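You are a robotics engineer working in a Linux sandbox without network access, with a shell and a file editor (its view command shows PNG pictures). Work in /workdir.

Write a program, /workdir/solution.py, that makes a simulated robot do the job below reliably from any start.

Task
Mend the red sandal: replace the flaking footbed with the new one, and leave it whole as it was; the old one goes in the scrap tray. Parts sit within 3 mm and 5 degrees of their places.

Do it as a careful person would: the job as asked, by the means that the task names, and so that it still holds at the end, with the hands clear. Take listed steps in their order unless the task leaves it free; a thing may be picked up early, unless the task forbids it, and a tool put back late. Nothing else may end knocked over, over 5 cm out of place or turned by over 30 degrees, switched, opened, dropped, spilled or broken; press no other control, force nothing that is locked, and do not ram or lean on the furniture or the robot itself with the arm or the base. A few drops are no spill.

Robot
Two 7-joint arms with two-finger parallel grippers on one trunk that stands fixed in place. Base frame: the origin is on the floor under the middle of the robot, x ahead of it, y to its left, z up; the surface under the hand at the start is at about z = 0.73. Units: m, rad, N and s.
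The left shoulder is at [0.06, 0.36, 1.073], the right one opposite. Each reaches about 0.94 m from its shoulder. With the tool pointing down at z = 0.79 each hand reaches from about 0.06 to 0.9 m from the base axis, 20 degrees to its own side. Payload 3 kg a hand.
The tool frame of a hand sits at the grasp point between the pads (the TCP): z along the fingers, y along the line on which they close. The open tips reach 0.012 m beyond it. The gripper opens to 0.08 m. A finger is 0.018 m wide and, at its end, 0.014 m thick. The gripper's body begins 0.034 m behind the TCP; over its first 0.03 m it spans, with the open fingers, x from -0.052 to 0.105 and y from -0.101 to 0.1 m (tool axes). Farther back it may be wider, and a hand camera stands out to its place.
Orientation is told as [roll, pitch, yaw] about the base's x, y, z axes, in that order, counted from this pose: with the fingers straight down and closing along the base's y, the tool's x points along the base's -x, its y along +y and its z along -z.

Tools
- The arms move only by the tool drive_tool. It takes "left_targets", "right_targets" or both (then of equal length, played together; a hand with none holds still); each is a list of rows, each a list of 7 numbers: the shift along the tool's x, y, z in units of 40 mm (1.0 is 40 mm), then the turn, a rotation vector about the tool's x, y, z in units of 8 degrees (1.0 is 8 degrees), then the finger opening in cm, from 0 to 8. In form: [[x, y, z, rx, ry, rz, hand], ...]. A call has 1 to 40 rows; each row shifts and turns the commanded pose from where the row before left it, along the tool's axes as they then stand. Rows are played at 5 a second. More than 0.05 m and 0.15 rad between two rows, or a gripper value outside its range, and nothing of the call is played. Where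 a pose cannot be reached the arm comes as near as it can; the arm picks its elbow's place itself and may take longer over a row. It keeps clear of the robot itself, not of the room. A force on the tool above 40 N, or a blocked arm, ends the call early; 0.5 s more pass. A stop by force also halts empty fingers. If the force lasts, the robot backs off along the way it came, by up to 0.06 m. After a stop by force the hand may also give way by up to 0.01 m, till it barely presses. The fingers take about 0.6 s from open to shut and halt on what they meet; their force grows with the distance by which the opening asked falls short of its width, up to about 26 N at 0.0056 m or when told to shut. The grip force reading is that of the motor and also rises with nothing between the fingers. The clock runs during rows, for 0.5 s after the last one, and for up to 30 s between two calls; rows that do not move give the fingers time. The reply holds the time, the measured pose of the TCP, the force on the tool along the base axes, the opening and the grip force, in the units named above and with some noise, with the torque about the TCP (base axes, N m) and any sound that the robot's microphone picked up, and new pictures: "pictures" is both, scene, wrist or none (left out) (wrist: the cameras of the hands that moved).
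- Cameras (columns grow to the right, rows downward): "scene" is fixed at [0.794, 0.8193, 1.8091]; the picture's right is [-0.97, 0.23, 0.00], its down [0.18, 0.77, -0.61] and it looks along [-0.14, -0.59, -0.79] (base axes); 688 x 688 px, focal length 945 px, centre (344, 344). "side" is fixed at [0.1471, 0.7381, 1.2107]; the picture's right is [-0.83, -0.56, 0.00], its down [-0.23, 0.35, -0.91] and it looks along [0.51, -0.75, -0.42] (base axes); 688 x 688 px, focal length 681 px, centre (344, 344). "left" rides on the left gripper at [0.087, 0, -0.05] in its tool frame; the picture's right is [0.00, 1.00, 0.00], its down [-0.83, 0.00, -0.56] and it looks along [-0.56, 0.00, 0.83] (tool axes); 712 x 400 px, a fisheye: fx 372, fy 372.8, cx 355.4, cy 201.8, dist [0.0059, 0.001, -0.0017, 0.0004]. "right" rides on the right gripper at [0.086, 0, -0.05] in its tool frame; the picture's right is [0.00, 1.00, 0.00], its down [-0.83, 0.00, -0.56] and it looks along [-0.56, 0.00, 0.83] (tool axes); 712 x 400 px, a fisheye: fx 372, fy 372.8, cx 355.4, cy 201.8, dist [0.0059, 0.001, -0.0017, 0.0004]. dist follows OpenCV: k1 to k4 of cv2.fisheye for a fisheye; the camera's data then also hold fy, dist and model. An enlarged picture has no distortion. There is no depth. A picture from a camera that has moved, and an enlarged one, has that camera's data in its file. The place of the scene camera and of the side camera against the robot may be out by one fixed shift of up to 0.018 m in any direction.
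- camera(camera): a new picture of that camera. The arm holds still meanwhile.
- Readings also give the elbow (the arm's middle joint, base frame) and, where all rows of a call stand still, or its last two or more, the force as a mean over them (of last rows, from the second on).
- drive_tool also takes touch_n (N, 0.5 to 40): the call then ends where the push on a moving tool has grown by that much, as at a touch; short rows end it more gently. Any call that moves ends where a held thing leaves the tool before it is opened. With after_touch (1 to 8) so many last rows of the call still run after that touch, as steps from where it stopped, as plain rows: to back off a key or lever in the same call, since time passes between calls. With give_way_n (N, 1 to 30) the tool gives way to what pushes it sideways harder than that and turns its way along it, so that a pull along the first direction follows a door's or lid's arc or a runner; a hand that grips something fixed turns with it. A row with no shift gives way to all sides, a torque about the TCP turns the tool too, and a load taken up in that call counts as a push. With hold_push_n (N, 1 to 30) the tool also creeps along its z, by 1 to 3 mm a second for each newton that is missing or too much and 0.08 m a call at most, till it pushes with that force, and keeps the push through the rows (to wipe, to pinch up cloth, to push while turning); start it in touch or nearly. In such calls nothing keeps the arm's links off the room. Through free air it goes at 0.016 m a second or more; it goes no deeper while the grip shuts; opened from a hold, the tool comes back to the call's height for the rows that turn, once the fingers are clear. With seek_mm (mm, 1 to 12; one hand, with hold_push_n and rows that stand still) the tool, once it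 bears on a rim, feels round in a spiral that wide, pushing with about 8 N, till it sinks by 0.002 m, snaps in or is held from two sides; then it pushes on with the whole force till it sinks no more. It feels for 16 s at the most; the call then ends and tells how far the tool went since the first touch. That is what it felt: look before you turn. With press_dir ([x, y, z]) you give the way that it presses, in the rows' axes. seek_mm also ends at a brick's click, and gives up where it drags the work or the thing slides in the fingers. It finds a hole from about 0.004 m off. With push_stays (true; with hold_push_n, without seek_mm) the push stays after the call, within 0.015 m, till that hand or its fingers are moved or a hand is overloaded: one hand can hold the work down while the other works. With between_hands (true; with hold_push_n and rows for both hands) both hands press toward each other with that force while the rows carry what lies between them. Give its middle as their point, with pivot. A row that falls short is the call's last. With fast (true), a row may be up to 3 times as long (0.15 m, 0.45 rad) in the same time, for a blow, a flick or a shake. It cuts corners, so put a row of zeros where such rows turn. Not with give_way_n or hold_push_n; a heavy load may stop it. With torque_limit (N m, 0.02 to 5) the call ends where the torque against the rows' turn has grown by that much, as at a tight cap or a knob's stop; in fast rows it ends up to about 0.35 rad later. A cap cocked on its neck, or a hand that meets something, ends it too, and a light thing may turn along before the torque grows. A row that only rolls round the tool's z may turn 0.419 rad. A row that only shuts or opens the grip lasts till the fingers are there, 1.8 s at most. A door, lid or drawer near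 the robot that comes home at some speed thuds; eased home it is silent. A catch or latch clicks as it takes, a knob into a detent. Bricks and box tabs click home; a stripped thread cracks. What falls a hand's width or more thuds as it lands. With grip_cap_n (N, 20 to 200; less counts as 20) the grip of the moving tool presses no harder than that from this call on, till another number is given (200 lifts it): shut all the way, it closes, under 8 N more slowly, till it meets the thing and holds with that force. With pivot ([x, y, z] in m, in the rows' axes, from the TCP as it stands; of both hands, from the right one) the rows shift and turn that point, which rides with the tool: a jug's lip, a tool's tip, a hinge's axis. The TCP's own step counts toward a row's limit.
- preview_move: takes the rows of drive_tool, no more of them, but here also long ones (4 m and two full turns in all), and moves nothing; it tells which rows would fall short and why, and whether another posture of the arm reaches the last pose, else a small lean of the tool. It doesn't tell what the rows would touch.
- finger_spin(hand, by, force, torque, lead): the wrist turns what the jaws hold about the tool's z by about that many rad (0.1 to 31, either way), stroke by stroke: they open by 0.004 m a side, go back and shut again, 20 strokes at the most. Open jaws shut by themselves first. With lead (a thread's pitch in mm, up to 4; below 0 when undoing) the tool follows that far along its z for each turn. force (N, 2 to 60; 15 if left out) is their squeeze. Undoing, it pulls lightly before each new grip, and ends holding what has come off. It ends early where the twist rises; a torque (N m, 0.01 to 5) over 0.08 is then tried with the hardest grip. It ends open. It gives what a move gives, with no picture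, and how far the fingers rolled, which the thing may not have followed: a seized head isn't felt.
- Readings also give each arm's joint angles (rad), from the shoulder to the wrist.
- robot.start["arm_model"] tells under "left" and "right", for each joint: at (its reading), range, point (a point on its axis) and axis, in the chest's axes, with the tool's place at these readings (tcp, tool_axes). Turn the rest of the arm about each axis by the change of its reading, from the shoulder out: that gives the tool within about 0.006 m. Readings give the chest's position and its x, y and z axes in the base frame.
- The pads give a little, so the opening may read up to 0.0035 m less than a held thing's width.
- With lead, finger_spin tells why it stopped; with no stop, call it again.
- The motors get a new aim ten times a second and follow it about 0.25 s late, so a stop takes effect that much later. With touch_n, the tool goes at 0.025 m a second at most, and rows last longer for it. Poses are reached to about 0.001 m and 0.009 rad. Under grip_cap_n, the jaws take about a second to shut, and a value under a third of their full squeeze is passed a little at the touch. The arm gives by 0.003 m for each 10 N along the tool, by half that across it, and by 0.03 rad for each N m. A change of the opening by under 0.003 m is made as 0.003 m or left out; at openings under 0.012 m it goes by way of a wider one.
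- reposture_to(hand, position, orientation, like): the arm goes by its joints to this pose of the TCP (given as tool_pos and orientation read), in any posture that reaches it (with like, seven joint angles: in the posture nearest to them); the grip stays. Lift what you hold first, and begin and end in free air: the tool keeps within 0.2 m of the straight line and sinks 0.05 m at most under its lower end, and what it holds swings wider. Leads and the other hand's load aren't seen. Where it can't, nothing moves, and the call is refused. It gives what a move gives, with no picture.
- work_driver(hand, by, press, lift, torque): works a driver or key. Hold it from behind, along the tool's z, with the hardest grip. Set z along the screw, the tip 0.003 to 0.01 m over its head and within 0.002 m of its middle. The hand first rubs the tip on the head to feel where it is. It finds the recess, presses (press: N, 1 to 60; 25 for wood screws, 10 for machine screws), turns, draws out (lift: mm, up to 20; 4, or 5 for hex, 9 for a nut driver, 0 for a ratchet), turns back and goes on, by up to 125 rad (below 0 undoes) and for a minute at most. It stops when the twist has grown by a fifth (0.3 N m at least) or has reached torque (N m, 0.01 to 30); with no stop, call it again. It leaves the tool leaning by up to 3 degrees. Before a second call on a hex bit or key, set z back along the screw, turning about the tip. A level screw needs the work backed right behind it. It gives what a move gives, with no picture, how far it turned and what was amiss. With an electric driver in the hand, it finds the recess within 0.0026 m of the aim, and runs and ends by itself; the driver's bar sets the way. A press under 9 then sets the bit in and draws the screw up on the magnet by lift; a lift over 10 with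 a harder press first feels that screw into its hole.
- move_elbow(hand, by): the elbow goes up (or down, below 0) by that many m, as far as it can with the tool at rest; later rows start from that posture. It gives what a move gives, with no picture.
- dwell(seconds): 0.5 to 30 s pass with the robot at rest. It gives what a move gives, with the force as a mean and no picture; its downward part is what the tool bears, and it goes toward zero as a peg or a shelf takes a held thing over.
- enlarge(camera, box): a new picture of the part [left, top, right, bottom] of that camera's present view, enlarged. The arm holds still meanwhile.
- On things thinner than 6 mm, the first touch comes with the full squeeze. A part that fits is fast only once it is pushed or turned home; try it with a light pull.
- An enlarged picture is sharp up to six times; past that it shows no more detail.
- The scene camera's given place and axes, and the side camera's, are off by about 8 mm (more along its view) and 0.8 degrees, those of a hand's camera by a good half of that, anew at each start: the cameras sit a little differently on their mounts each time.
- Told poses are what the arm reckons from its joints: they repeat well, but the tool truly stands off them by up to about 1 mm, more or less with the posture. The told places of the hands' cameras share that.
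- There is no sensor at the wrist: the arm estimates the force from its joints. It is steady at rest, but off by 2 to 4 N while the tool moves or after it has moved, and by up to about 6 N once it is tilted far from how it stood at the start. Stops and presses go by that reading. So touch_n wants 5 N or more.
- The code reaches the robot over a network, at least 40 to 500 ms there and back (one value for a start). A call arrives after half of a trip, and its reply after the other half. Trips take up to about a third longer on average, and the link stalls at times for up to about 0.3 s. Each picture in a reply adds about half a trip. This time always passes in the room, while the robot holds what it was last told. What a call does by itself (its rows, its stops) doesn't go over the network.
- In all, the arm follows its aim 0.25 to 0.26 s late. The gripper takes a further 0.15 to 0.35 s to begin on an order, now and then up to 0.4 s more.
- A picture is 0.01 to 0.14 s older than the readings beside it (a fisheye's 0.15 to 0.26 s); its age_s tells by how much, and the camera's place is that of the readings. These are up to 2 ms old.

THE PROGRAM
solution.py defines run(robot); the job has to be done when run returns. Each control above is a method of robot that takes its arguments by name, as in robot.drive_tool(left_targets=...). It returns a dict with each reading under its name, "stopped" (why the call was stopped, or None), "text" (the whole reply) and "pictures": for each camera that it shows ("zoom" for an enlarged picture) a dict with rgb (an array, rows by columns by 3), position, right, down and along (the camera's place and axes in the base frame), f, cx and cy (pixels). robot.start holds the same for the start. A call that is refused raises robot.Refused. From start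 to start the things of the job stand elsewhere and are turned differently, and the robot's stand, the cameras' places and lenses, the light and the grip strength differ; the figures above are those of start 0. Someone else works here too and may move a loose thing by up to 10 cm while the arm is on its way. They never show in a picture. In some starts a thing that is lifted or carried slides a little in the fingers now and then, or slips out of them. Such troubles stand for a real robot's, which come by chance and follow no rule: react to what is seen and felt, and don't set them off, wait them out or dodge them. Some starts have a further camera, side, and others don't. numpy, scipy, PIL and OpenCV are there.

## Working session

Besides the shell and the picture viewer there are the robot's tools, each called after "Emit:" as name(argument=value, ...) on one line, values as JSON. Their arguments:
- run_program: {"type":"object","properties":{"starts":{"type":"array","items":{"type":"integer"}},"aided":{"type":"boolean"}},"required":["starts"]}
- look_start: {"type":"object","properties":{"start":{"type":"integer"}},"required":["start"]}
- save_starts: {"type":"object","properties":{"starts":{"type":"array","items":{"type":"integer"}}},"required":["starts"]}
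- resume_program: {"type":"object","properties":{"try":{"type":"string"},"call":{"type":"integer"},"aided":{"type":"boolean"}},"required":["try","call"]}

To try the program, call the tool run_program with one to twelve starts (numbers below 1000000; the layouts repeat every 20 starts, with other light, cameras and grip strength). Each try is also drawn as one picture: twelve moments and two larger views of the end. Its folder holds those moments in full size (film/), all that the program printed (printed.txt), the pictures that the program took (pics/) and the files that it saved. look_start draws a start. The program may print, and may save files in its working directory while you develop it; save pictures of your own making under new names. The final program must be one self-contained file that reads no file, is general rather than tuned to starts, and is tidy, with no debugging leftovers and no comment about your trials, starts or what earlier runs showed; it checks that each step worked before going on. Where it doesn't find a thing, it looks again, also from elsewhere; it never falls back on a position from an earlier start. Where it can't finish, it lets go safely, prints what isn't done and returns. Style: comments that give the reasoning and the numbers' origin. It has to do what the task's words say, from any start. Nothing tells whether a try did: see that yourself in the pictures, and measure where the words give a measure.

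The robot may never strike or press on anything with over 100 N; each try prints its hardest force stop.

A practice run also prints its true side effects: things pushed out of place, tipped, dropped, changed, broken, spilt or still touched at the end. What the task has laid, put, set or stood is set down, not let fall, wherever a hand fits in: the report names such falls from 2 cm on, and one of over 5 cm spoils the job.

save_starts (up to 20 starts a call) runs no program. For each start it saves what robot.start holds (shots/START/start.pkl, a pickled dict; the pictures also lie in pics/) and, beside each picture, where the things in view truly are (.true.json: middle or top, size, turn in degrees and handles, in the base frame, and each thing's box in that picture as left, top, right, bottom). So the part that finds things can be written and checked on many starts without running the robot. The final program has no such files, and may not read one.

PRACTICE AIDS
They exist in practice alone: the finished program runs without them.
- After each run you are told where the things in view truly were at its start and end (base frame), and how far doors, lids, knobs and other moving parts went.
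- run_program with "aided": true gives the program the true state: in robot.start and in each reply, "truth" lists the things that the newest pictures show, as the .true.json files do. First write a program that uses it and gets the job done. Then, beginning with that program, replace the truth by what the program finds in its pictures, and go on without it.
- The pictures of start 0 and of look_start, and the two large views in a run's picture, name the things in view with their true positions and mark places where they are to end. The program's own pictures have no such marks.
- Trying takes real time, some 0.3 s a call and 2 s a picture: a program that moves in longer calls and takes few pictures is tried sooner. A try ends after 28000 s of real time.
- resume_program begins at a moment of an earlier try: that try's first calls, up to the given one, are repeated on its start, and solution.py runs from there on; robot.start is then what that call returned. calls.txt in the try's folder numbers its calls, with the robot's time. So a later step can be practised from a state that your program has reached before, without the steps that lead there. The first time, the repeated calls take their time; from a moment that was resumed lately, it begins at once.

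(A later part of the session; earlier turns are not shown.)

```bash
cd /workdir; cat src/d_hand* src/e_scene*
```

```text
# ---------------------------------------------------------------------------------------------
# The hands
# ---------------------------------------------------------------------------------------------

DOWN = turn(y=np.pi)
FINGERTIP = 12 * MM


class Setback(Exception):
    """A step did not go as planned."""


def pointing(yaw, tilt=0.0):
    """The tool's axes with the fingers down. At yaw 0 they close along y and the camera is on
    the robot's side; a positive tilt leans the hand over towards its camera."""
    return turn(z=yaw) @ turn(y=-tilt) @ DOWN


def aimed(point, yaw, elevation, reach):
    """The tool pose from which its camera looks down at a point."""
    axes = pointing(yaw, np.arcsin(MOUNT[2, 2]) - elevation)
    return shift(*point) @ axes @ shift(*-apply(MOUNT, [0, 0, reach]))


def raised(T, height):
    return shift(z=height) @ T


def hand_boxes(opening):
    """The room that a hand takes up, as (low corner, high corner) in the tool frame, from the
    gripper's description and from pictures of it. All but the fingers get 4 mm to spare."""
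    g = opening / MM / 2
    finger = np.array([[(-5, g, 8), (5, g + 14, 11.4)],
                       [(-9, g, -6), (9, g + 14, 8)],
                       [(-9, g + 8, -20), (9, g + 26, -6)],
                       [(-10, g + 14, -34), (10, g + 36, -20)]])
    body = [(-20, -101, -110), (20, 101, -34)]
    side_box = [(-52, -16, -82), (-20, 16, -46)]
    camera = [(20, -13, -100), (109, 13, -49)]
    wrist = [(-55, -55, -300), (55, 55, -105)]
    rest = np.array([body, side_box, camera, wrist]) + [[-4], [4]]
    return np.concatenate([finger, np.sort(finger * [1, -1, 1], axis=1), rest]) * MM


def corners(boxes):
    return np.concatenate([boxes[:, np.array(k), [0, 1, 2]] for k in np.ndindex(2, 2, 2)])


def clearance(boxes, pose, points):
    """The least distance between boxes at a pose and a cloud of points."""
    local = apply(inv(pose), points)
    near = ((local > boxes.min((0, 1)) - 0.05) & (local < boxes.max((0, 1)) + 0.05)).all(1)
    local = local[near, None]
    outside = np.maximum(np.maximum(boxes[:, 0] - local, local - boxes[:, 1]), 0)
    return np.sqrt((outside ** 2).sum(2).min(initial=0.05 ** 2))


class Hand:
    """One arm with its gripper and camera. Both hands share the latest readings."""

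    def __init__(self, robot, readings, name):
        self.robot, self.readings, self.name = robot, readings, name
        self.side = 1 if name == 'left' else -1
        self.camera = Camera()
        self.opening = 80 * MM
        # The wrist turns about 155 degrees either way from this yaw.
        self.easy_yaw = -self.side * 60 * DEG
        self.shoulder = np.array([0.06, self.side * 0.36, 1.073])
        # The part in the fingers, and its pose in the tool frame.
        self.load, self.hold = None, None

    @property
    def pose(self):
        axes = Rotation.from_euler('xyz', self.readings[self.name + '_orientation'])
        return shift(*self.readings[self.name + '_tool_pos']) @ turn(*axes.as_rotvec()) @ DOWN

    @property
    def gap(self):
        return self.readings[self.name + '_finger_gap']

    @property
    def bearing(self):
        """The upward force on the tool."""
        return self.readings[self.name + '_ft_force'][2]

    def heard(self, sound):
        return any(line.startswith('heard') and sound in line for line in self.readings['text'].splitlines())

    def angles(self, T):
        """Roll, pitch and yaw, the yaw counted within the wrist's range."""
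        roll, pitch, yaw = Rotation.from_matrix((T @ DOWN)[:3, :3]).as_euler('xyz')
        return np.array([roll, pitch, wrap(yaw, self.easy_yaw)])

    def path(self, A, B, stride=45 * MM):
        """Poses on the straight way from A to B, within a row's limits of each other."""
        a, b = self.angles(A), self.angles(B)
        n = int(max(distance(A, B) / stride, abs(b - a).sum() / 0.14)) + 1
        return [shift(*(A + k * (B - A))[:3, 3]) @ turn(*Rotation.from_euler('xyz', a + k * (b - a)).as_rotvec()) @ DOWN
                for k in np.arange(1, n + 1) / n]

    def rows(self, poses):
        steps = [inv(A) @ B for A, B in zip([self.pose] + poses, poses)]
        return [[*(T[:3, 3] / (40 * MM)).tolist(),
                 *(Rotation.from_matrix(T[:3, :3]).as_rotvec() / (8 * DEG)).tolist(),
                 float(self.opening * 100)] for T in steps]

    def drive(self, poses, **options):
        """Go through the poses and come to rest. Returns whether something stopped the hand."""
        rows = self.rows(poses + poses[-1:])
        for first in range(0, len(rows), 40):
            self.readings.update(self.robot.drive_tool(**{self.name + '_targets': rows[first:first + 40]}, **options))
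            if self.readings['stopped']:
                return True
        return False

    def follow(self, poses):
        """Drive through free air. The arm lands within a few mm, so more than 10 mm is a miss."""
        if self.drive(poses):
            raise Setback(f'the {self.name} hand was stopped ({self.readings["stopped"]})')
        if distance(self.pose, poses[-1]) > 10 * MM or angle(self.pose, poses[-1]) > 4 * DEG:
            raise Setback(f'the {self.name} hand fell short')

    def move(self, *goals, stride=45 * MM):
        """Go straight from goal to goal. The arm lags 0.25 s, so it waits two rows at a corner."""
        poses = []
        for A, B in zip((self.pose,) + goals, goals):
            poses += poses[-1:] * 2 + self.path(A, B, stride)
        self.follow(poses)

    def settle(self, goal, within):
        """Take out what the joints' friction leaves over from a move; turns count at 80 mm."""
        for _ in range(3):
            if max(distance(self.pose, goal), 0.08 * angle(self.pose, goal)) > within:
                self.move(goal)

    def creep(self, goal, slow=6 * MM):
        """Go on to a pose unless something is touched; returns whether something was. A stop
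        comes 0.25 s late, so the last stretch goes in rows of 1.5 mm."""
        share = 1 - min(slow / max(distance(self.pose, goal), 1e-9), 1)
        near = goal.copy()
        near[:3, 3] = (self.pose + share * (goal - self.pose))[:3, 3]
        return self.drive(self.path(self.pose, near, 4 * MM) + self.path(near, goal, 1.5 * MM), touch_n=7)

    def press(self, force, depth, until=None):
        """Push straight down in steps of 1.2 mm (4 N at the most, as the arm gives) until the
        force has grown by that much or a sound is heard. Returns how far the force has grown."""
        idle = self.bearing
        for _ in range(round(depth / (1.2 * MM))):
            stopped = self.drive([raised(self.pose, -1.2 * MM)])
            if stopped or self.bearing - idle >= force or (until and self.heard(until)):
                break
        return self.bearing - idle

    def set_fingers(self, opening):
        self.opening = opening
        self.readings.update(self.robot.drive_tool(**{self.name + '_targets': self.rows([self.pose])}))

    def can_reach(self, poses):
        """Whether the arm gets through the poses, in this order, from where it is."""
        if any(abs(self.angles(T)[2] - self.easy_yaw) > 150 * DEG for T in poses):
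            return False
        # A row turns the shorter way round, so long turns are cut up to keep the wrist's way.
        stages = [T for A, B in zip([self.pose] + poses, poses) for T in self.path(A, B, 1.0)[::-8][::-1]]
        return 'every row is in reach' in self.robot.preview_move(**{self.name + '_targets': self.rows(stages)})['text']

    def look(self, mesh=None, pose=None):
        """Take a picture, and an enlarged one as well of a small mesh at that pose."""
        picture = self.robot.camera(camera=self.name)['pictures'][self.name]
        views = [View(picture, self.camera, self.pose[:3, 3], self.gap)]
        if mesh is not None and mesh.radius < 30 * MM:
            centre = apply(pose, mesh.centre)
            half = min(picture['f'] * (mesh.radius + 15 * MM) / np.linalg.norm(centre - views[0].pose[:3, 3]), 190)
            u, v = np.clip(views[0].project(centre), half, np.array(picture['rgb'].shape[1::-1]) - half)
            reply = self.robot.enlarge(camera=self.name, box=[int(u - half), int(v - half), int(u + half), int(v + half)])
            views.append(View(reply['pictures']['zoom'], self.camera, self.pose[:3, 3], self.gap))
        return views
# ---------------------------------------------------------------------------------------------
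# What is where
# ---------------------------------------------------------------------------------------------

def grips(contact, yaws, tilts, depths):
    """Tool poses in a part's frame, best first. The pads bear on the contact (mm), and the
    fingertips reach beyond it by one of the depths (mm)."""
    return [shift(*np.array(contact) * MM) @ pointing(yaw * DEG, tilt * DEG) @ shift(z=depth * MM - FINGERTIP)
            for tilt in tilts for depth in depths for yaw in yaws]


class Thing:
    """A shape and its pose. A part has also a seat on the sole, grips, and its width in them."""

    def __init__(self, name, mesh, symmetry=1, seat=None, grips=(), width=0):
        self.name, self.mesh, self.symmetry = name, mesh, symmetry
        self.seat, self.grips, self.width = seat, grips, width * MM
        # 8 mm of room beside each pad cover the errors of sight and of the arm many times.
        self.opening = min(self.width + 16 * MM, 80 * MM)
        self.pose = None

    @property
    def round(self):
        return self.symmetry > 2


class Scene:
    """The things of the job, which of them sit on the sole, and what else is on the table."""

    def __init__(self):
        def seat(x, y, z, yaw=0):
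            return shift(x * MM, y * MM, z * MM) @ turn(z=yaw * DEG)

        all_round = sorted(range(-150, 181, 30), key=abs)
        # The sole is cut away under the footbed's waist, so the fingers can reach below it there.
        waist = grips((-22, -3.5, 2.5), (0, 180), (0, 15), (5.5, 2.5))
        self.old, self.new = (Thing(name, Mesh(footbed_solids(paint), 2), 1, seat(0, 0, SOLE_TOP), waist, 61)
                              for name, paint in (('the old footbed', BROWN), ('the new footbed', CREAM)))
        self.pad = Thing('the heel pad', Mesh([lathe(PAD_PROFILE, BLUE, n=32)], 1.5, creases=True), 12,
                         seat(-90, 0, SOLE_TOP), grips((0, 0, 9), all_round, (0, 20), (2.5,)), 34)
        self.toe = Thing('the toe strap', Mesh(toe_strap_solids(), 1.5), 2,
                         seat(55, 0, FOOTBED_TOP), grips((0, 0, 39), (90, -90), (0, 20, -20), (10,)), 37.5)
        self.ankle = Thing('the ankle strap', Mesh(ankle_strap_solids(), 1.5), 1,
                           seat(-78, 0, FOOTBED_TOP), grips((-4, 0, 58), (0, 180), (0, 20, -20), (6,)), 64.5)
        # A cap's first grip leans outwards, since the straps stand 10 to 15 mm from it.
        cap = Mesh([lathe(CAP_PROFILE, BRASS)], 1, creases=True)
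        self.caps = [Thing(f'the {"left" if y > 0 else "right"} {"front" if x > 0 else "rear"} cap', cap, 12,
                           seat(x, y, TAB_TOP, -90 * np.sign(y)), grips((0, 0, 6), all_round, (20, 0), (2,)), 13)
                     for x, y in POSTS]
        self.sandal = Thing('the sandal', None, grips=[self.toe.seat @ grip for grip in self.toe.grips[:2]], width=37.5)
        self.tray = Thing('the scrap tray', Mesh(tray_solids(), 4), 2)
        self.parts = [self.old, self.new, self.pad, self.toe, self.ankle] + self.caps
        self.seated = [part for part in self.parts if part is not self.new]
        self._assemblies = {}
        self.sandal.mesh = self.assembly()
        self.height = TABLE_HEIGHT
        self.taken, self.fixtures = np.zeros((0, 2)), np.zeros((0, 3))

    def assembly(self, without=None):
        """The sole with the parts that sit on it, as one mesh."""
        parts = tuple(part for part in self.parts if part in self.seated and part is not without)
        if parts not in self._assemblies:
            solids = [moved(solid, *part.seat[:3, 3] / MM) for part in parts for solid in part.mesh.solids]
            self._assemblies[parts] = Mesh(sole_solids() + solids, 2)
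        return self._assemblies[parts]

    def put(self, thing, pose):
        """Note where a thing is; the sandal takes its parts along."""
        thing.pose = pose
        if thing is self.sandal:
            for part in self.seated:
                part.pose = pose @ part.seat

    def set_seated(self, part, seated):
        self.seated = [other for other in self.seated if other is not part] + [part] * seated
        self.sandal.mesh = self.assembly()
        self.put(self.sandal, self.sandal.pose)

    def shapes(self, without=None):
        """Mesh and pose of everything known, less one thing."""
        loose = [thing for thing in self.parts + [self.tray] if thing not in self.seated and thing is not without]
        shapes = [(thing.mesh, thing.pose) for thing in loose]
        if without is not self.sandal:
            shapes.append((self.assembly(without), self.sandal.pose))
        return [(mesh, pose) for mesh, pose in shapes if pose is not None]

    def cloud(self, without=None):
        """Points on everything that a hand could hit, less one thing."""
        return np.vstack([self.fixtures] + [apply(pose, mesh.cloud) for mesh, pose in self.shapes(without)])

    def room(self, without=None):
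        """A function that gives, for points, how far the bare table reaches around each."""
        tree = cKDTree(np.vstack([self.taken, self.cloud(without)[:, :2]]))
        return lambda points: tree.query(points[..., :2], distance_upper_bound=0.1)[0].clip(0, 0.1)

    def map_table(self, views):
        """Mark where no view shows bare table and no known thing lies. Beyond the table's near
        edge that is a wall or the leaflet, whose face rises 2.75 to 1 up to 0.265 m."""
        cell = 5 * MM
        x, y = np.meshgrid(np.arange(0.15, 1.15, cell), np.arange(-0.8, 0.8, cell), indexing='ij')
        cells = np.stack([x, y, np.full_like(x, self.height)], -1)
        self.fixtures = np.zeros((0, 3))
        bare = cKDTree(self.cloud()[:, :2]).query(cells[..., :2], distance_upper_bound=0.1)[0] < 10 * MM
        for view in views:
            bare |= pick_up(view.colour(TABLE) * view.unblocked(), view.project(cells), outside=0) > 0.6
        # Joints and scuffs in the planks are narrower than 25 mm, and so are green specks elsewhere.
        for operation in (cv2.MORPH_CLOSE, cv2.MORPH_OPEN):
            bare = cv2.morphologyEx(bare.astype(np.uint8), operation, np.ones((5, 5))) > 0
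        self.taken = cells[~bare][:, :2]
        edge = np.percentile(x[bare.argmax(0), 0][abs(y[0]) < 0.35], 90)
        tops = np.minimum(3 * (x - np.maximum.accumulate(np.where(bare, x, -1), axis=0)), 0.275)
        rim = ~bare & (x > edge + 0.02) & (cv2.dilate(bare.astype(np.uint8), np.ones((41, 41))) > 0)
        rim[1::2] = rim[:, 1::2] = False
        self.fixtures = np.vstack([(cells + (tops - drop)[..., None] * UP)[rim & (tops > drop)]
                                   for drop in np.arange(0, 0.275, 0.035)])
```

```bash
cd /workdir; cat src/f_job*
```

```text
# ---------------------------------------------------------------------------------------------
# The job
# ---------------------------------------------------------------------------------------------

# From 70 mm back along the fingers, a gripping place lies in the middle of the hand's picture.
BACK = shift(z=-70 * MM)
# A mesh at its true pose has about half of its outline on edges, a misplaced one under a third.
SEEN = 0.3
# How far a thing that lies flat is sought around where it was: shifts, then turns.
FLAT = np.array([3 * MM, 3 * MM, 0.7 * MM, 0.15 * DEG, 0.15 * DEG, 2 * DEG])
# Points across the top of the tray, which keep a leaning hand's camera from dipping into it.
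TRAY_LID = level(np.mgrid[-0.15:0.151:0.015, -0.09:0.091:0.015].reshape(2, -1).T, 0.035)
NOTHING = np.zeros((0, 3))


class Job:
    def __init__(self, robot):
        readings = dict(robot.start)
        self.hands = self.left, self.right = Hand(robot, readings, 'left'), Hand(robot, readings, 'right')
        self.scene = Scene()

    def other(self, hand):
        return self.right if hand is self.left else self.left

    # ----- getting about

    def is_clear(self, pose, cloud, opening, margin=1.5 * MM):
        """Whether a hand at a pose keeps off the table and off the points of a cloud."""
        boxes = hand_boxes(opening)
        tips = apply(pose, FINGER.solids[0][0] * MM)
        lowest = min(tips[:, 2].min(), apply(pose, corners(boxes[-4:]))[:, 2].min())
        return lowest > self.scene.height and clearance(boxes, pose, cloud) > margin

    def travel(self, hand, goal):
        """Go up, across and down, no higher than it takes to pass everything by 7 mm:
        what slips out of the fingers then has the least way to fall."""
        other = self.other(hand)
        shell = np.concatenate([np.linspace(*corners(box[None]).reshape(2, 4, 3), 8) for box in hand_boxes(other.opening)])
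        cloud = np.vstack([self.scene.cloud(hand.load), apply(other.pose, shell.reshape(-1, 3))])
        boxes = hand_boxes(max(hand.opening, hand.gap))
        if hand.load:
            held = apply(hand.hold, hand.load.mesh.vertices)
            boxes = np.concatenate([boxes, [[held.min(0), held.max(0)]]])
        start = hand.pose
        for height in max(start[2, 3], goal[2, 3]) + 0.004 * np.arange(30) ** 1.3:
            A, B = (raised(T, height - T[2, 3]) for T in (start, goal))
            if all(clearance(boxes, T, cloud) > 7 * MM for T in [A] + hand.path(A, B, 15 * MM)):
                return hand.move(A, B, goal)
        raise Setback(f'the {hand.name} hand finds no clear way')

    def rest(self, hand):
        """Take an idle hand up and to its own side."""
        home = shift(0.42, hand.side * 0.34, self.scene.height + 0.28) @ pointing(0)
        if distance(hand.pose, home) > 0.02:
            self.travel(hand, home)

    def visit(self, hand, pose):
        """Look from a pose if the hand can get there; otherwise there are no views."""
        self.rest(self.other(hand))
        if not (self.is_clear(pose, self.scene.cloud(), hand.opening, 0.02) and hand.can_reach([pose])):
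            return []
        self.travel(hand, pose)
        return hand.look()

    # ----- seeing

    def survey(self):
        """Pictures of the whole table from 0.42 m. The hands stay above 1.03 m, over the
        leaflet, and apart; the places differ so that the fingers hide other spots each time."""
        views = []
        for hand in self.hands:
            for x, y, elevation in ((0.82, 0.18, 70), (0.62, 0.32, 85), (0.40, 0.24, 85)):
                self.travel(hand, aimed([x, hand.side * y, self.scene.height], 0, elevation * DEG, 0.42))
                views += hand.look()
        return views

    def detect(self, thing, views, height, centre=(0.6, 0.0), reach=0.65):
        """Search pictures for a thing that lies at a height; note its pose if it is found."""
        pitch = np.clip(thing.mesh.radius / 8, 4 * MM, 15 * MM)
        places = np.mgrid[0.2:1.0:pitch, -0.7:0.7:pitch].reshape(2, -1).T
        places = level(places[np.linalg.norm(places - centre, axis=1) < reach], height)
        yaws = np.arange(0, 1 if thing.round else 360 / thing.symmetry, 10) * DEG
        spread = [pitch / 2, pitch / 2, 2 * MM, 0.1 * DEG, 0.1 * DEG, 4 * DEG * (not thing.round)]
        fits = [(*fit(thing.mesh, pose, views, spread), score)
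                for score, pose in candidates(thing.mesh, views, np.eye(4), yaws, places, 3)]
        pose, support, _ = max(fits, key=lambda f: f[1] + 0.2 * f[2])
        if support < 0.25:
            raise Setback(f'{thing.name} is not to be seen')
        self.scene.put(thing, pose)

    def look(self, hand, thing=None):
        """Views from where the hand is, with a closer one of a thing that is small."""
        if hand.load:
            self.scene.put(hand.load, hand.pose @ hand.hold)
        return hand.look(thing.mesh, thing.pose) if thing else hand.look()

    def track(self, thing, views):
        """Correct a thing's pose by new views; a seated part goes with the whole sandal."""
        thing = self.scene.sandal if thing in self.scene.seated else thing
        spread = FLAT * [1, 1, 1, 1, 1, not thing.round]
        pose, support = fit(thing.mesh, thing.pose, views, spread, others=self.scene.shapes(thing))
        if support < SEEN:
            raise Setback(f'{thing.name} is not where it was')
        self.scene.put(thing, pose)

    def get_bearings(self):
        """Find the things, learn how the cameras sit, and map the table."""
        scene, sandal = self.scene, self.scene.sandal
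        views = self.survey()
        for hand in self.hands:
            calibrate([view for view in views if view.camera is hand.camera])
        self.detect(sandal, views, scene.height)
        self.detect(scene.tray, views, scene.height)
        self.detect(scene.new, views, scene.height + 16 * MM)
        scene.map_table(views)
        # Seen from opposite sides, an error in a camera's axes cannot pass for a shift.
        close = []
        for hand in self.hands:
            for yaw in (45, -45, -135):
                close += self.visit(hand, aimed(apply(sandal.pose, [0, 0, 0.02]), hand.side * yaw * DEG, 70 * DEG, 0.28))
        pose, support = calibrate(close, sandal.mesh, sandal.pose)
        if support < SEEN:
            raise Setback('the cameras do not agree on the sandal')
        scene.height = pose[2, 3]
        scene.put(sandal, shift(*pose[:3, 3]) @ turn(z=heading(pose)))
        self.track(scene.tray, views)
        self.track(scene.new, views)

    # ----- gripping

    def choose(self, part, targets, hands=None, avoid=NOTHING):
        """The first target, with the best hand and grip, for which the hand fits and reaches
        at both ends. At the target it also keeps off the points to avoid."""
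        cloud = self.scene.cloud(part)
        grips = part.grips[:1] if part in self.scene.caps and part in self.scene.seated else part.grips
        usable = [(0.1 * rank + (not self.is_clear(part.pose @ grip, cloud, part.opening, 5 * MM)), grip)
                  for rank, grip in enumerate(grips) if self.is_clear(part.pose @ grip, cloud, part.opening)]
        previews = 0
        for target in targets if usable else ():
            def cost(option):
                hand, rank, grip = option
                middle = (part.pose[1, 3] + target[1, 3]) / 2 - self.scene.sandal.pose[1, 3]
                twist = max(abs(hand.angles(T @ grip)[2] - hand.easy_yaw) for T in (part.pose, target))
                return rank + 2 * max(twist - 100 * DEG, 0) + 20 * max(-hand.side * middle, 0)

            for hand, _, grip in sorted(((hand, *option) for hand in hands or self.hands for option in usable), key=cost):
                if previews < 30 and self.is_clear(target @ grip, np.vstack([cloud, avoid]), part.opening):
                    previews += 1
                    self.rest(self.other(hand))
                    if hand.can_reach([part.pose @ grip @ BACK, part.pose @ grip, target @ grip]):
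                        return hand, grip, target
        raise Setback(f'no grip on {part.name} serves')

    def take_hold(self, hand, part, grip):
        """Look at a part from above its grip, go down on it and shut the fingers."""
        hand.opening = part.opening
        self.travel(hand, part.pose @ grip @ BACK)
        self.track(part, self.look(hand, None if part in self.scene.seated else part))
        pose = part.pose @ grip
        hand.move(pose @ shift(z=-55 * MM))
        if hand.creep(pose):
            raise Setback(f'something is in the way at {part.name}')
        hand.settle(pose, 0.8 * MM)
        hand.set_fingers(0)
        if abs(hand.gap - part.width) > 4 * MM:
            raise Setback(f'the fingers missed {part.name}')
        hand.load, hand.hold = part, inv(hand.pose) @ part.pose

    def check_grip(self, hand):
        part = hand.load
        if abs(hand.gap - part.width) > 5 * MM:
            hand.load = None
            raise Setback(f'{part.name} slipped out of the fingers')

    def lift(self, hand):
        """Draw the held part straight up, 2 mm past the posts' tips. A cap holds on with about
        7 N, more than the sandal weighs, so the other hand bears on the toe strap meanwhile."""
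        scene, part, holder = self.scene, hand.load, self.other(hand)
        fast = part in scene.caps and part in scene.seated
        if fast:
            # Leaning away by 35 degrees and 8 mm off the middle, it keeps 30 mm from the first hand.
            spot = (scene.toe.pose @ shift(0, -hand.side * 8 * MM, 41 * MM)
                    @ pointing(hand.side * 90 * DEG, 35 * DEG) @ shift(z=-FINGERTIP))
            holder.opening = 0
            self.travel(holder, spot @ BACK)
            holder.move(raised(spot, 4 * MM), stride=15 * MM)
            if holder.press(12, 14 * MM) < 8:
                raise Setback('the toe strap is not under the holding hand')
        hand.move(raised(hand.pose, 17 * MM), stride=2 * MM)
        if fast:
            holder.move(spot @ BACK)
        scene.set_seated(part, False)
        self.check_grip(hand)

    def see_hold(self, hand, views):
        """Measure how the part sits in the fingers. It can slide between the pads and turn
        about the line that joins them; in the other ways they keep it."""
        part = hand.load
        self.check_grip(hand)
        spread = np.array([2.5 * MM, 0.7 * MM, 2.5 * MM, 0.7 * DEG, 2 * DEG, 1 * DEG])
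        tool = views[0].tool
        pose, support = fit(part.mesh, tool @ hand.hold, views, spread, tool, self.scene.shapes(part))
        if support < SEEN:
            raise Setback(f'{part.name} is not to be seen in the fingers')
        part.pose, hand.hold = pose, inv(tool) @ pose

    def let_go(self, hand):
        """Open, back off along the fingers and look at the part from there."""
        part = hand.load
        self.scene.put(part, hand.pose @ hand.hold)
        hand.load = None
        hand.set_fingers(part.opening)
        hand.move(hand.pose @ BACK, stride=15 * MM)
        return self.look(hand, part)

    # ----- moving parts

    def hover(self, hand, base, place):
        """Bring the held part over a place on the sandal or the tray, 7 mm higher than posts
        and rim, and measure both. A footbed hides what is under it, so it stops short first."""
        part = hand.load

        def over():
            return raised(base.pose @ place, 41 * MM - place[2, 3]) @ inv(hand.hold)

        hides = part in (self.scene.old, self.scene.new)
        if hides:
            towards = np.sign(hand.pose[1, 3] - over()[1, 3])
            self.travel(hand, shift(y=towards * 0.11) @ over())
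            views = self.look(hand)
            self.see_hold(hand, views)
            self.track(base, views)
        self.travel(hand, over())
        views = self.look(hand, part)
        self.see_hold(hand, views)
        if not hides:
            self.track(base, views)
        hand.move(over())
        hand.settle(over(), 0.35 * MM)

    def free_places(self, part):
        """Poses on bare table with 30 mm of room around the part, the nearest first."""
        room = self.scene.room(part)
        places = level(np.mgrid[0.28:0.8:0.015, -0.6:0.6:0.015].reshape(2, -1).T, self.scene.height)
        places = places[room(places) > 30 * MM]
        upright = turn(z=heading(part.pose))
        outline = apply(upright, part.mesh.cloud[::len(part.mesh.cloud) // 100 + 1])
        for place in places[np.argsort(np.linalg.norm(places - part.pose[:3, 3], axis=1))]:
            if room(outline + place).min() > 30 * MM:
                for yaw in (0, 90, -90) if part.round else (0,):
                    yield shift(*place) @ upright @ turn(z=yaw * DEG)

    def set_aside(self, part):
        """Take a part off the sandal and stand it on the table."""
        own = [self.left if part.seat[1, 3] > 0 else self.right] if part in self.scene.caps else None
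        hand, grip, target = self.choose(part, self.free_places(part), own, apply(self.scene.tray.pose, TRAY_LID))
        self.take_hold(hand, part, grip)
        self.lift(hand)
        self.travel(hand, raised(target, 10 * MM) @ inv(hand.hold))
        self.see_hold(hand, self.look(hand, part))
        hand.creep(target @ inv(hand.hold))
        views = self.let_go(hand)
        part.pose = target
        self.track(part, views)

    def scrap(self, part):
        """Lay a footbed along the middle of the tray. The fingertips reach 3 mm below it,
        so it is let go 5 mm over the tray's floor, which is 4 mm thick."""
        tray = self.scene.tray
        hand, grip, target = self.choose(part, [tray.pose @ shift(z=9 * MM) @ turn(z=yaw) for yaw in
                                                sorted((0, np.pi), key=lambda a: abs(wrap(heading(tray.pose) + a - heading(part.pose))))])
        place = inv(tray.pose) @ target
        self.take_hold(hand, part, grip)
        self.lift(hand)
        self.hover(hand, tray, place)
        if hand.creep(tray.pose @ place @ inv(hand.hold)):
            raise Setback(f'{part.name} does not go down into the tray')
        views = self.let_go(hand)
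        part.pose = tray.pose @ raised(place, -5 * MM)
        self.track(part, views)

    def misfit(self, part):
        """How far a part is from its seat: a distance and an angle."""
        seat = self.scene.sandal.pose @ part.seat
        return distance(part.pose, seat), lean(inv(seat) @ part.pose) if part.round else angle(part.pose, seat)

    def put_on(self, part):
        """Lower a part onto its posts, or the pad into its hole; press a cap till it clicks."""
        scene, sandal = self.scene, self.scene.sandal
        turns = sorted(wrap(np.arange(part.symmetry) * 2 * np.pi / part.symmetry), key=abs) if part.round else [0]
        hand, grip, target = self.choose(part, [sandal.pose @ part.seat @ turn(z=a) for a in turns])
        place = inv(sandal.pose) @ target
        self.take_hold(hand, part, grip)
        self.lift(hand)
        self.hover(hand, sandal, place)
        goal = sandal.pose @ place @ inv(hand.hold)
        if part in scene.caps:
            if hand.creep(raised(goal, 2.5 * MM)):
                raise Setback(f'{part.name} missed its post')
            force = hand.press(15, 10 * MM, until='snap')
            if not hand.heard('snap'):
                raise Setback(f'{part.name} did not click')
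            hand.move(raised(hand.pose, force * 0.3 * MM))
        else:
            hand.creep(goal)
            self.see_hold(hand, self.look(hand, part))
            off, turned = self.misfit(part)
            if off > 2 * MM or turned > 3 * DEG:
                raise Setback(f'{part.name} does not go down on its seat')
        views = self.let_go(hand)
        scene.set_seated(part, True)
        self.track(part, views)
        spread = np.array([1 * MM, 1 * MM, 1.5 * MM, 1.5 * DEG, 1.5 * DEG, 1 * DEG * (not part.round)])
        part.pose, support = fit(part.mesh, part.pose, views, spread, others=scene.shapes(part))
        off, turned = self.misfit(part)
        if support < SEEN or off > 2 * MM or turned > 3 * DEG:
            scene.set_seated(part, False)
            raise Setback(f'{part.name} does not sit right')
        scene.put(sandal, sandal.pose)

    # ----- sliding the sandal

    def rooms(self, room, stations):
        """The room around the sandal at stations (x, y, yaw)."""
        outline = self.scene.sandal.mesh.cloud[::25, :2] @ [1, 1j]
        points = outline * np.exp(1j * stations[..., 2:]) + stations[..., :1] + 1j * stations[..., 1:2]
        return room(np.stack([points.real, points.imag], -1)).min(-1)

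    def workplace(self):
        """Toe away from the robot and near its middle, so that each hand has a side to itself."""
        stations = level(np.mgrid[0.44:0.7:0.01, -0.12:0.125:0.01].reshape(2, -1).T, 0)
        rooms = self.rooms(self.scene.room(self.scene.sandal), stations)
        x, y, _ = stations[np.argmax(np.minimum(rooms, 0.06) - 0.2 * np.hypot(stations[:, 0] - 0.5, stations[:, 1]))]
        return shift(x, y, self.scene.height)

    def route(self, goal):
        """Poses of the sandal on a way with one bend that keeps clear of everything."""
        pose = self.scene.sandal.pose
        start = np.array([*pose[:2, 3], heading(pose)])
        end = np.array([*goal[:2, 3], wrap(heading(goal), start[2])])
        random = np.random.default_rng(0)
        bends = start + random.random((150, 3)) * (end - start) + random.normal(size=(150, 3)) * [0.04, 0.04, 0.1]
        ways = np.concatenate([np.linspace(start, bends, 15), np.linspace(bends, end, 15)]).swapaxes(0, 1)
        rooms = self.rooms(self.scene.room(self.scene.sandal), ways)
        lengths = np.linalg.norm(np.diff(ways, axis=1) * [1, 1, 0.1], axis=2).sum(1)
        best = np.argmin(50 * (np.maximum(0.03 - rooms, 0) ** 2).sum(1) + 0.2 * lengths)
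        if rooms[best].min() < min(8 * MM, rooms[best, 0] - MM):
            raise Setback('there is no clear way for the sandal')
        return [shift(x, y, pose[2, 3]) @ turn(z=yaw) for x, y, yaw in ways[best]]

    def slide(self, goal):
        """Guide the sandal over the table by its toe strap, without lifting it."""
        sandal = self.scene.sandal
        hand, grip, _ = self.choose(sandal, [goal])
        self.take_hold(hand, sandal, grip)
        stages = [hand.pose] + [T @ inv(hand.hold) for T in self.route(goal)]
        hand.follow([T for A, B in zip(stages, stages[1:]) for T in hand.path(A, B, 12 * MM)])
        self.track(sandal, self.let_go(hand))

    # ----- the whole

    def insist(self, action, *things):
        action(*things)

    def mend(self):
        scene = self.scene
        self.insist(self.get_bearings)
        home = scene.sandal.pose
        self.insist(self.slide, self.workplace())
        for part in scene.caps + [scene.ankle, scene.toe, scene.pad]:
            self.insist(self.set_aside, part)
        self.insist(self.scrap, scene.old)
        for part in [scene.new, scene.pad, scene.toe, scene.ankle] + scene.caps[::-1]:
            self.insist(self.put_on, part)
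        self.insist(self.slide, home)
        for hand in self.hands:
            self.rest(hand)


def run(robot):
    try:
        Job(robot).mend()
    except Setback as setback:
        print('Not done:', setback)
```

```bash
cd /workdir; cat dev/spy.py dev/build.sh dev/show.py dev/lib.py
```

```text
# ======== development only ========
import pickle, os, time as _time, sys as _sys
_S = dict(n=0, truth=[], log=open('spy.txt', 'w'), job=None, calls=0, t0=_time.time(), last={})
def _log(*a):
    print('[%d %.0fs]' % (_S['calls'], _S['job'].left.readings['clock'] if _S['job'] else 0), *a, file=_S['log'], flush=True)
class _Robot:
    def __init__(s, r): s.r = r; s.start = r.start; s.Refused = r.Refused; s.note(r.start)
    def note(s, rep):
        tr = [t for t in rep.get('truth') or [] if 'centre' in t]
        if tr: _S['truth'] = tr
    def __getattr__(s, k):
        def f(**kw):
            t = _time.time(); rep = getattr(s.r, k)(**kw); q = _S.setdefault('T', {}).setdefault(k, [0, 0]); q[0] += 1; q[1] += _time.time() - t; _S['calls'] += 1; s.note(rep)
            if k == 'drive_tool':
                ex = [l[:90] for l in rep['text'].split('\n') if not l.startswith(('left_', 'right_', 'chest', 'clock', 'stops so', 'left joints', 'right joints'))]
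                if ex: _log('   ', ex)
            if k == 'preview_move' and 'every row' not in rep['text']: _log('    preview:', rep['text'][:150].replace('\n', ' '))
            return rep
        return f
_NAMES = {'the sandal': 'red sandal sole', 'the scrap tray': 'scrap tray', 'the old footbed': 'flaking footbed', 'the new footbed': 'new footbed', 'the heel pad': 'heel pad', 'the toe strap': 'toe strap', 'the ankle strap': 'ankle strap'}
def _name(mesh):
    sc = _S['job'].scene
    for t in sc.parts + [sc.tray]:
        if t.mesh is mesh: return _NAMES.get(t.name, 'brass cap')
    return 'red sandal sole'
_CEN = {'red sandal sole': 17, 'scrap tray': 15, 'flaking footbed': 2.5, 'new footbed': 2.5, 'heel pad': 7.5, 'toe strap': 20.5, 'ankle strap': 32, 'brass cap': 6}
def _err(name, T):
    c = apply(T, [0, 0, _CEN[name] * MM]); ts = [t for t in _S['truth'] if t['name'] == name]
    if not ts: return 'no truth'
    t = min(ts, key=lambda t: np.linalg.norm(c - t['centre']))
    return 'err %s yaw %.0f/%.0f tilt %.0f/%.0f' % (np.round((c - t['centre']) * 1000, 1), heading(T) / DEG, t['yaw'], lean(T) / DEG, t['tilt'])
_fit = fit
def fit(mesh, pose, views, spread, frame=None, others=(), **kw):
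    T, sup = _fit(mesh, pose, views, spread, frame, others, **kw); name = _name(mesh); _S['n'] += 1
    d = inv(frame if frame is not None else shift(*pose[:3, 3]))
    rv = Rotation.from_matrix((d @ T @ inv(pose) @ inv(d))[:3, :3]).as_rotvec() / DEG
    _log('  fit %d %s %s sup %.2f moved %s %s %s' % (_S['n'], _sys._getframe(1).f_code.co_name, name, sup, np.round(((d @ T)[:3, 3] - (d @ pose)[:3, 3]) * 1000, 1), np.round(rv, 1), _err(name, T)))
    ids = []
    for v in views:
        if not hasattr(v, 'id'):
            v.id = _S['v'] = _S.get('v', 0) + 1
            pickle.dump(dict(lens=v.lens, place=v.tool[:3, 3], gap=v.gap, truth=_S['truth']), open('view%d.pkl' % v.id, 'wb'))
        ids.append((v.id, v.camera.mount, v.camera.tint))
    sc = _S['job'].scene
    def key(m):
        for i, t in enumerate(sc.parts + [sc.tray]):
            if t.mesh is m: return i
        for parts, a in sc._assemblies.items():
            if a is m: return tuple(sc.parts.index(p) for p in parts)
    pickle.dump(dict(mesh=key(mesh), pose=pose, views=ids, spread=spread, frame=frame, others=[(key(m), P) for m, P in others], T=T, sup=sup, name=name, by=_sys._getframe(1).f_code.co_name), open('fit%d.pkl' % _S['n'], 'wb'))
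    return T, sup
_cal = calibrate
def calibrate(views, mesh=None, pose=None):
    r = _cal(views, mesh, pose)
    _log('  calibrate %d views sup %.2f' % (len(views), r[1]), _err('red sandal sole', r[0]) if mesh else '', [np.round((c.mount - MOUNT)[:3, 3] * 1000, 1) for c in {v.camera for v in views}])
    return r
def _wrap(cls, k, post=None):
    f = getattr(cls, k)
    def g(self, *a, **kw):
        d = [getattr(x, 'name', None) for x in a]
        if cls is Job: _log(k, [x for x in d if x], 'real %.0f' % (_time.time() - _S['t0']))
        try: r = f(self, *a, **kw)
        except Setback as e:
            _log('  !!', k, e); raise
        if post: post(self, a, r)
        return r
    setattr(cls, k, g)
for _k in ('get_bearings', 'set_aside', 'scrap', 'put_on', 'slide', 'recover', 'find', 'press_home', 'stand_up'):
    if hasattr(Job, _k): _wrap(Job, _k)
_wrap(Hand, 'press', lambda h, a, r: _log('  press', h.name, 'F %.1f' % r, np.round(h.pose[:3, 3], 4)))
_wrap(Hand, 'creep', lambda h, a, r: _log('  creep', h.name, 'stopped' if r else '', 'at', np.round(h.pose[:3, 3], 3), np.round(h.angles(h.pose) / DEG), 'off', np.round((h.pose - a[0])[:3, 3] * 1000, 1), 'F %.1f' % h.bearing))
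_wrap(Hand, 'set_fingers', lambda h, a, r: a[0] or _log('  shut', h.name, 'gap %.1f' % (h.gap * 1000), 'gf', h.readings[h.name + '_gripper_force']))
_wrap(Hand, 'settle', lambda h, a, r: a[1] < 0.0005 and _log('  settle off', np.round((h.pose - a[0])[:3, 3] * 1000, 1), '%.2f deg' % (angle(h.pose, a[0]) / DEG)))
_init = Job.__init__
def _i(self, robot): _init(self, robot); _S['job'] = self
Job.__init__ = _i
_run = run
def run(robot):
    _run(_Robot(robot)); _log('end real %.0f cpu %.0f' % (_time.time() - _S['t0'], _time.process_time()), {k: (v[0], round(v[1])) for k, v in _S['T'].items()})
#!/bin/bash
cd /workdir
python3 - "$@" <<'P'
import glob,sys
s='\n\n'.join(open(f).read().rstrip('\n')+'\n' for f in sorted(glob.glob('src/[a-z]_*.py')))
for f in sys.argv[1:]: s+=open('dev/'+f+'.py').read()
open('solution.py','w').write(s); compile(s,'solution.py','exec')
P
exec(open('/workdir/dev/lib.py').read())
_SC=Scene()
def meshof(k):
    if isinstance(k,tuple):
        _SC.seated=[_SC.parts[i] for i in k]; return _SC.assembly()
    return (_SC.parts+[_SC.tray])[k].mesh
def loadfit(run,n):
    d='/workdir/runs/'+run; f=pickle.load(open(f'{d}/fit{n}.pkl','rb')); vs=[]
    for i,mount,tint in f['views']:
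        v=pickle.load(open(f'{d}/view{i}.pkl','rb')); c=Camera(); c.mount=mount; c.tint=tint
        vs.append(View(v['lens'],c,v['place'],v['gap'])); vs[-1].truth=v['truth']
    f['views']=vs; f['mesh']=meshof(f['mesh']); f['others']=[(meshof(k),T) for k,T in f['others']]
    return f
def picture(f,T=None,k=-1):
    v=f['views'][k]; T=f['T'] if T is None else T; sc=1.0 if v.rgb.shape[0]>500 else 2
    im=cv2.resize(v.rgb.astype(np.uint8),None,fx=sc,fy=sc,interpolation=cv2.INTER_CUBIC)
    p=Probes(v,f['mesh'],inv(v.pose)@T,triangles_in(v,f['others']),most=3000)
    if len(p.uv):
        pl,stn=p.read(0.001); ok=(stn*np.exp(-0.5*(pl/(1.5*np.hypot(0.7*p.metres,0.00025))[:,None])**2)).max(1)
        for (a,b),q in zip(p.uv,ok): cv2.circle(im,(int(((a+.5)*sc-.5)*16),int(((b+.5)*sc-.5)*16)),24,(0,255,255) if q>0.3 else (255,0,255),-1,cv2.LINE_AA,4)
    cv2.putText(im,'%s %.2f'%(f['by'],f['sup']),(5,25),0,0.9,(255,255,0),2)
    return cv2.resize(im,(int(im.shape[1]*450/im.shape[0]),450),interpolation=cv2.INTER_AREA)
def rows(ims,W=1700):
    out=[];cur=[]
    for im in ims+[None]:
        if im is None or sum(i.shape[1] for i in cur)+im.shape[1]>W:
            r=np.hstack(cur); out.append(r); cur=[]
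        cur.append(im)
    w=max(r.shape[1] for r in out)
    Image.fromarray(np.vstack([np.pad(r,((0,0),(0,w-r.shape[1]),(0,0))) for r in out])).save('/tmp/m.png')
if __name__=='__main__':
    ims=[]; run=None
    for a in sys.argv[1:]:
        if '_start' in a: run=a; continue
        n,*k=a.split(':'); ims.append(picture(loadfit(run,int(n)),k=int(k[0]) if k else -1))
    rows(ims)
import sys,pickle,glob,json,time
from PIL import Image
for _f in sorted(glob.glob('/workdir/src/[a-e]_*.py')): exec(compile(open(_f).read(),_f,'exec'))
NOC=np.zeros((0,3,3))
_s=open('/workdir/dev/models0.py').read(); exec(_s[_s.index('def draw('):_s.index('def fitpose')])
def things(s):
    tr={}
    for f in glob.glob(f'/workdir/shots/{s}/pics/*.true.json'):
        for t in json.load(open(f))['things']:
            if 'centre' in t: tr[t['name']]=t
    return tr
def whole():
    return Mesh(sole_solids()+[moved(s,z=19) for s in footbed_solids(BROWN)]+[moved(lathe(PAD_PROFILE,BLUE,n=32),-90,0,19)]+[moved(s,55,0,24) for s in toe_strap_solids()]+[moved(s,-78,0,24) for s in ankle_strap_solids()]+[moved(lathe(CAP_PROFILE,BRASS,n=20),x,y,27) for x,y in POSTS],2.5)
def survey(s):
    cams={'left':Camera(),'right':Camera()}
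    return [View(c,cams[n],T[:3,3],g) for n,c,T,g in pickle.load(open(f'/workdir/runs/010_start{s}/survey.pkl','rb'))]
```

```bash
cd /workdir; nproc; free -g; cat runs/012_start25/spy.txt | cut -c1-220; ls runs/012_start25 | head -20; cat runs/012_start25/printed.txt
```

```text
2
               total        used        free      shared  buff/cache   available
Mem:               3           0           3           0           0           3
Swap:              0           0           0
[0 0s] get_bearings [] real 0
[12 21s]   calibrate 3 views sup 0.73  [array([-3. ,  0.1, -5. ])]
[12 21s]   calibrate 3 views sup 0.65  [array([ 0. ,  0.7, -0.3])]
[12 21s]   fit 1 detect red sandal sole sup 0.52 moved [10.1 -0.  -0. ] [-0.2 -0.1  5.1] err [ 2. -1. -0.] yaw -55/-55 tilt 0/0
[12 21s]   fit 2 detect red sandal sole sup 0.28 moved [ 9.  -0.8 -2.2] [-0.   0.   0.2] err [136.  328.2  -2.2] yaw 0/-55 tilt 0/0
[12 21s]   fit 3 detect red sandal sole sup 0.18 moved [-3.9  9.7 -3.2] [-0.1 -0.2  6.3] err [ 3.  -6.2 -3.2] yaw 116/-55 tilt 0/0
[12 21s]   fit 4 detect scrap tray sup 0.38 moved [-14.1   7.5  -2.2] [-0.1 -0.1  3.2] no truth
[12 21s]   fit 5 detect scrap tray sup 0.38 moved [-14.   -7.1  -2. ] [-0.   0.  -6.7] no truth
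[12 21s]   fit 6 detect scrap tray sup 0.07 moved [-5.4  2.2  3.1] [-0.1 -0.1  4. ] no truth
[12 21s]   fit 7 detect new footbed sup 0.58 moved [-6.2 -0.7  0. ] [-0.1 -0.1  0.1] err [ 1.8 -0.7  0.5] yaw 0/0 tilt 0/0
[12 21s]   fit 8 detect new footbed sup 0.34 moved [-5.1  0.1  4.6] [0.1 0.1 4.9] err [-132.1 -329.9    5.1] yaw -55/0 tilt 0/0
[12 21s]   fit 9 detect new footbed sup 0.17 moved [11.7  1.3 -0.5] [-0.1 -0.2  3.4] err [-10.3 -13.7  -0. ] yaw 173/0 tilt 0/0
[32 84s]   calibrate 6 views sup 0.55 err [-0.3  0.1  0.7] yaw -55/-55 tilt 0/0 [array([-3.1,  0.2, -5.4]), array([-0.5,  0.1, -1.2])]
[32 84s]   fit 10 track scrap tray sup 0.38 moved [-3.1  1.7  0.3] [0.1 0.5 0.1] err [-0.1  0.3 -1.9] yaw 173/-97 tilt 0/0
[32 84s]   fit 11 track new footbed sup 0.57 moved [-2.5  0.1  1.2] [-0.1  0.2 -0.1] err [-0.8 -0.6  1.7] yaw 0/0 tilt 0/0
[32 84s] slide [] real 114
[36 101s]   fit 12 track red sandal sole sup 0.60 moved [ 0.3 -0.7 -0.2] [-0.1 -0.3 -0. ] err [ 0.  -0.7  0.5] yaw -55/-55 tilt 0/0
[38 108s]   creep left  at [ 0.719 -0.085  0.796] [   0.    0. -145.] off [-0.2  0.1  0.5] F -0.3
[39 109s]   shut left gap 37.3 gf 20.2
[43 122s]   fit 13 track red sandal sole sup 0.58 moved [ 0.   1.4 -0. ] [-0.2 -0.2 -1.1] err [-0.2  0.   0.8] yaw -1/-1 tilt 0/0
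[43 122s] set_aside ['the left rear cap'] real 173
[46 126s]   fit 14 track red sandal sole sup 0.59 moved [ 0.6  1.1 -0.1] [0.1 0.1 0.2] err [0.4 1.1 0.7] yaw -1/-1 tilt 0/0
[48 132s]   creep left  at [0.532 0.055 0.772] [  1. -20. -91.] off [-0.1 -0.1 -0.8] F -0.1
[50 134s]   shut left gap 13.1 gf 20.9
[57 149s]   press right F 12.5 [ 0.6455 -0.0138  0.8099]
[58 149s]     ['heard: pop']
[62 156s]   fit 15 see_hold brass cap sup 0.59 moved [-1.3  0.1  0.5] [ 0.   1.5 -0. ] err [ 0.2 -0.6  0.1] yaw -90/-1 tilt 2/0
[63 158s]   creep left  at [0.49  0.08  0.746] [ -0. -22. -91.] off [ 0.3  0.4 -0.7] F 0.1
[67 162s]   fit 16 track brass cap sup 0.73 moved [ 0.8  1.7 -0.3] [0. 0. 0.] err [0.8 0.7 0.5] yaw -91/-1 tilt 0/0
[67 162s] set_aside ['the left front cap'] real 257
[71 172s]   fit 17 track red sandal sole sup 0.58 moved [ 0.7 -0.5 -0.4] [0.2 0.  0.1] err [1.  0.5 0.3] yaw -1/-1 tilt 0/0
[73 178s]   creep left  at [0.647 0.063 0.774] [  1. -20. -91.] off [-0.2  0.2  0.8] F 0.5
[77 183s]   shut left gap 13.0 gf 21.0
[84 196s]   press right F 12.0 [ 0.6472 -0.0138  0.8098]
[85 196s]     ['heard: pop']
[89 203s]   fit 18 see_hold brass cap sup 0.57 moved [-1.3 -0.   0.9] [ 0.   0.9 -0. ] err [ 0.4 -1.4  0.7] yaw -90/-1 tilt 1/0
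[90 206s]   creep left  at [0.61  0.095 0.746] [  0. -21. -91.] off [-0.1 -0.4 -0.2] F 0.7
[94 209s]   fit 19 track brass cap sup 0.66 moved [ 0.2  1.  -0.1] [ 0.  0. -0.] err [0.2 1.  0.6] yaw -91/-1 tilt 0/0
[94 209s] set_aside ['the right rear cap'] real 335
[98 219s]   fit 20 track red sandal sole sup 0.55 moved [-0.3  0.4  0.2] [-0.1  0.3 -0.3] err [0.9 1.  0.5] yaw -1/-1 tilt 0/0
[100 225s]   creep right  at [ 0.531 -0.05   0.772] [ -0. -20.  89.] off [-0.4 -0.8 -0.6] F -1.1
[102 227s]   shut right gap 13.1 gf 20.9
[110 242s]   press left F 14.0 [0.6466 0.015  0.8093]
[111 242s]     ['heard: pop']
[115 249s]   fit 21 see_hold brass cap sup 0.60 moved [-0.9  0.2 -0.1] [-0.1 -0.   0.1] err [0.  1.8 0.8] yaw 90/0 tilt 0/0
[116 252s]   creep right  at [ 0.49  -0.079  0.746] [  0. -20.  89.] off [0.4 0.  0.4] F -1.3
[120 256s]   fit 22 track brass cap sup 0.69 moved [ 0.4 -0.8 -0.2] [-0. -0. -0.] err [0.4 0.2 0.5] yaw 89/-1 tilt 0/0
[120 256s] set_aside ['the right front cap'] real 426
[124 266s]   fit 23 track red sandal sole sup 0.55 moved [ 0.6 -0.7 -0.1] [-0.1 -0.1  0. ] err [0.4 0.3 0.5] yaw -1/-1 tilt 0/0
[126 272s]   creep right  at [ 0.647 -0.062  0.773] [ -0. -20.  89.] off [ 0.1 -0.9  0.3] F -1.0
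[128 274s]   shut right gap 13.1 gf 21.1
[136 289s]   press left F 14.0 [0.6474 0.0153 0.8093]
[137 289s]     ['heard: pop']
[141 295s]   fit 24 see_hold brass cap sup 0.62 moved [-1.  0. -0.] [-0.1 -0.6  0.1] err [-0.5  1.2  1. ] yaw 89/-1 tilt 0/0
[142 298s]   creep right  at [ 0.641 -0.108  0.747] [ -0. -20.  90.] off [0.6 0.4 0.5] F -2.9
[146 302s]   fit 25 track brass cap sup 0.69 moved [ 0.4 -0.3 -0. ] [-0. -0.  0.] err [0.4 0.7 0.7] yaw 89/0 tilt 0/0
[146 302s] set_aside ['the ankle strap'] real 504
[150 314s]   fit 26 track red sandal sole sup 0.55 moved [0.3 0.2 0.3] [-0.   0.3  0.1] err [-0.2  0.5  0.7] yaw -1/-1 tilt 0/0
[152 320s]   creep right  at [0.512 0.002 0.818] [ 0.  0. -0.] off [ 0.6 -0.3 -0.8] F -0.2
[155 324s]   shut right gap 64.6 gf 20.8
[158 330s]   fit 27 see_hold ankle strap sup 0.70 moved [-0.2  0.2 -0.1] [ 0.2 -0.   0.1] err [-0.4  0.6  1.3] yaw -1/-1 tilt 1/0
[159 333s]   creep right  at [ 0.546 -0.135  0.795] [ 1. -0. -0.] off [-0.3 -0.1  0.2] F 0.9
[162 336s]   fit 28 track ankle strap sup 0.65 moved [-0.7 -0.2  0.1] [-0.1 -0.   0.5] err [-0.7 -0.1  0.9] yaw -0/-1 tilt 0/0
[162 336s] set_aside ['the toe strap'] real 531
[165 341s]   fit 29 track red sandal sole sup 0.61 moved [ 0.5 -0.2  0.1] [-0.  -0.1  0.1] err [0.2 0.3 0.9] yaw -1/-1 tilt 0/0
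[167 347s]   creep right  at [0.649 0.001 0.795] [ 0.  0. 90.] off [ 0.4  0.3 -0.6] F -0.7
[171 352s]   shut right gap 37.3 gf 21.0
[174 358s]   fit 30 see_hold toe strap sup 0.80 moved [ 0.1 -0.4 -0.7] [-0.5  1.4  0.3] err [0.  0.7 1.2] yaw -1/-1 tilt 1/1
[175 361s]   creep right  at [ 0.761 -0.046  0.774] [-0. -1. 90.] off [1.3 0.1 2. ] F 0.3
[178 364s]   fit 31 track toe strap sup 0.84 moved [ 1.1 -0.5  0.1] [-0.1  0.  -0. ] err [0.1 0.5 0.4] yaw -1/-1 tilt 0/0
[178 364s] set_aside ['the heel pad'] real 557
[182 375s]   fit 32 track red sandal sole sup 0.56 moved [-0.4 -0.5  0.1] [ 0.   0.2 -0.3] err [-0.2 -0.3  0.9] yaw -1/-1 tilt 0/0
[184 380s]   creep left  at [0.503 0.002 0.769] [ 0.  0. -0.] off [ 0.3 -0.1  0.1] F 0.3
[185 382s]   shut left gap 33.7 gf 20.7
[189 388s]   fit 33 see_hold heel pad sup 0.52 moved [-3.1  0.   1.1] [-0.1 -0.7 -0. ] err [ 1.8 -0.3 -0.7] yaw -1/-1 tilt 1/0
[190 391s]   creep left  at [0.533 0.119 0.751] [0. 1. 0.] off [ 0.4 -0.5  0.3] F -0.2
[194 394s]   fit 34 track heel pad sup 0.67 moved [-1.4 -0.6 -0.4] [ 0. -0.  0.] err [0.6 0.4 0.8] yaw -1/-1 tilt 0/0
[194 394s] scrap ['the old footbed'] real 585
[194 394s]   !! scrap no grip on the old footbed serves
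[194 394s] end real 585 cpu 38 {'drive_tool': (135, 468), 'camera': (35, 46), 'preview_move': (14, 5), 'enlarge': (10, 12)}
calls.txt
film
film.png
fit1.pkl
fit10.pkl
fit11.pkl
fit12.pkl
fit13.pkl
fit14.pkl
fit15.pkl
fit16.pkl
fit17.pkl
fit18.pkl
fit19.pkl
fit2.pkl
fit20.pkl
fit21.pkl
fit22.pkl
fit23.pkl
fit24.pkl
Not done: no grip on the old footbed serves
```

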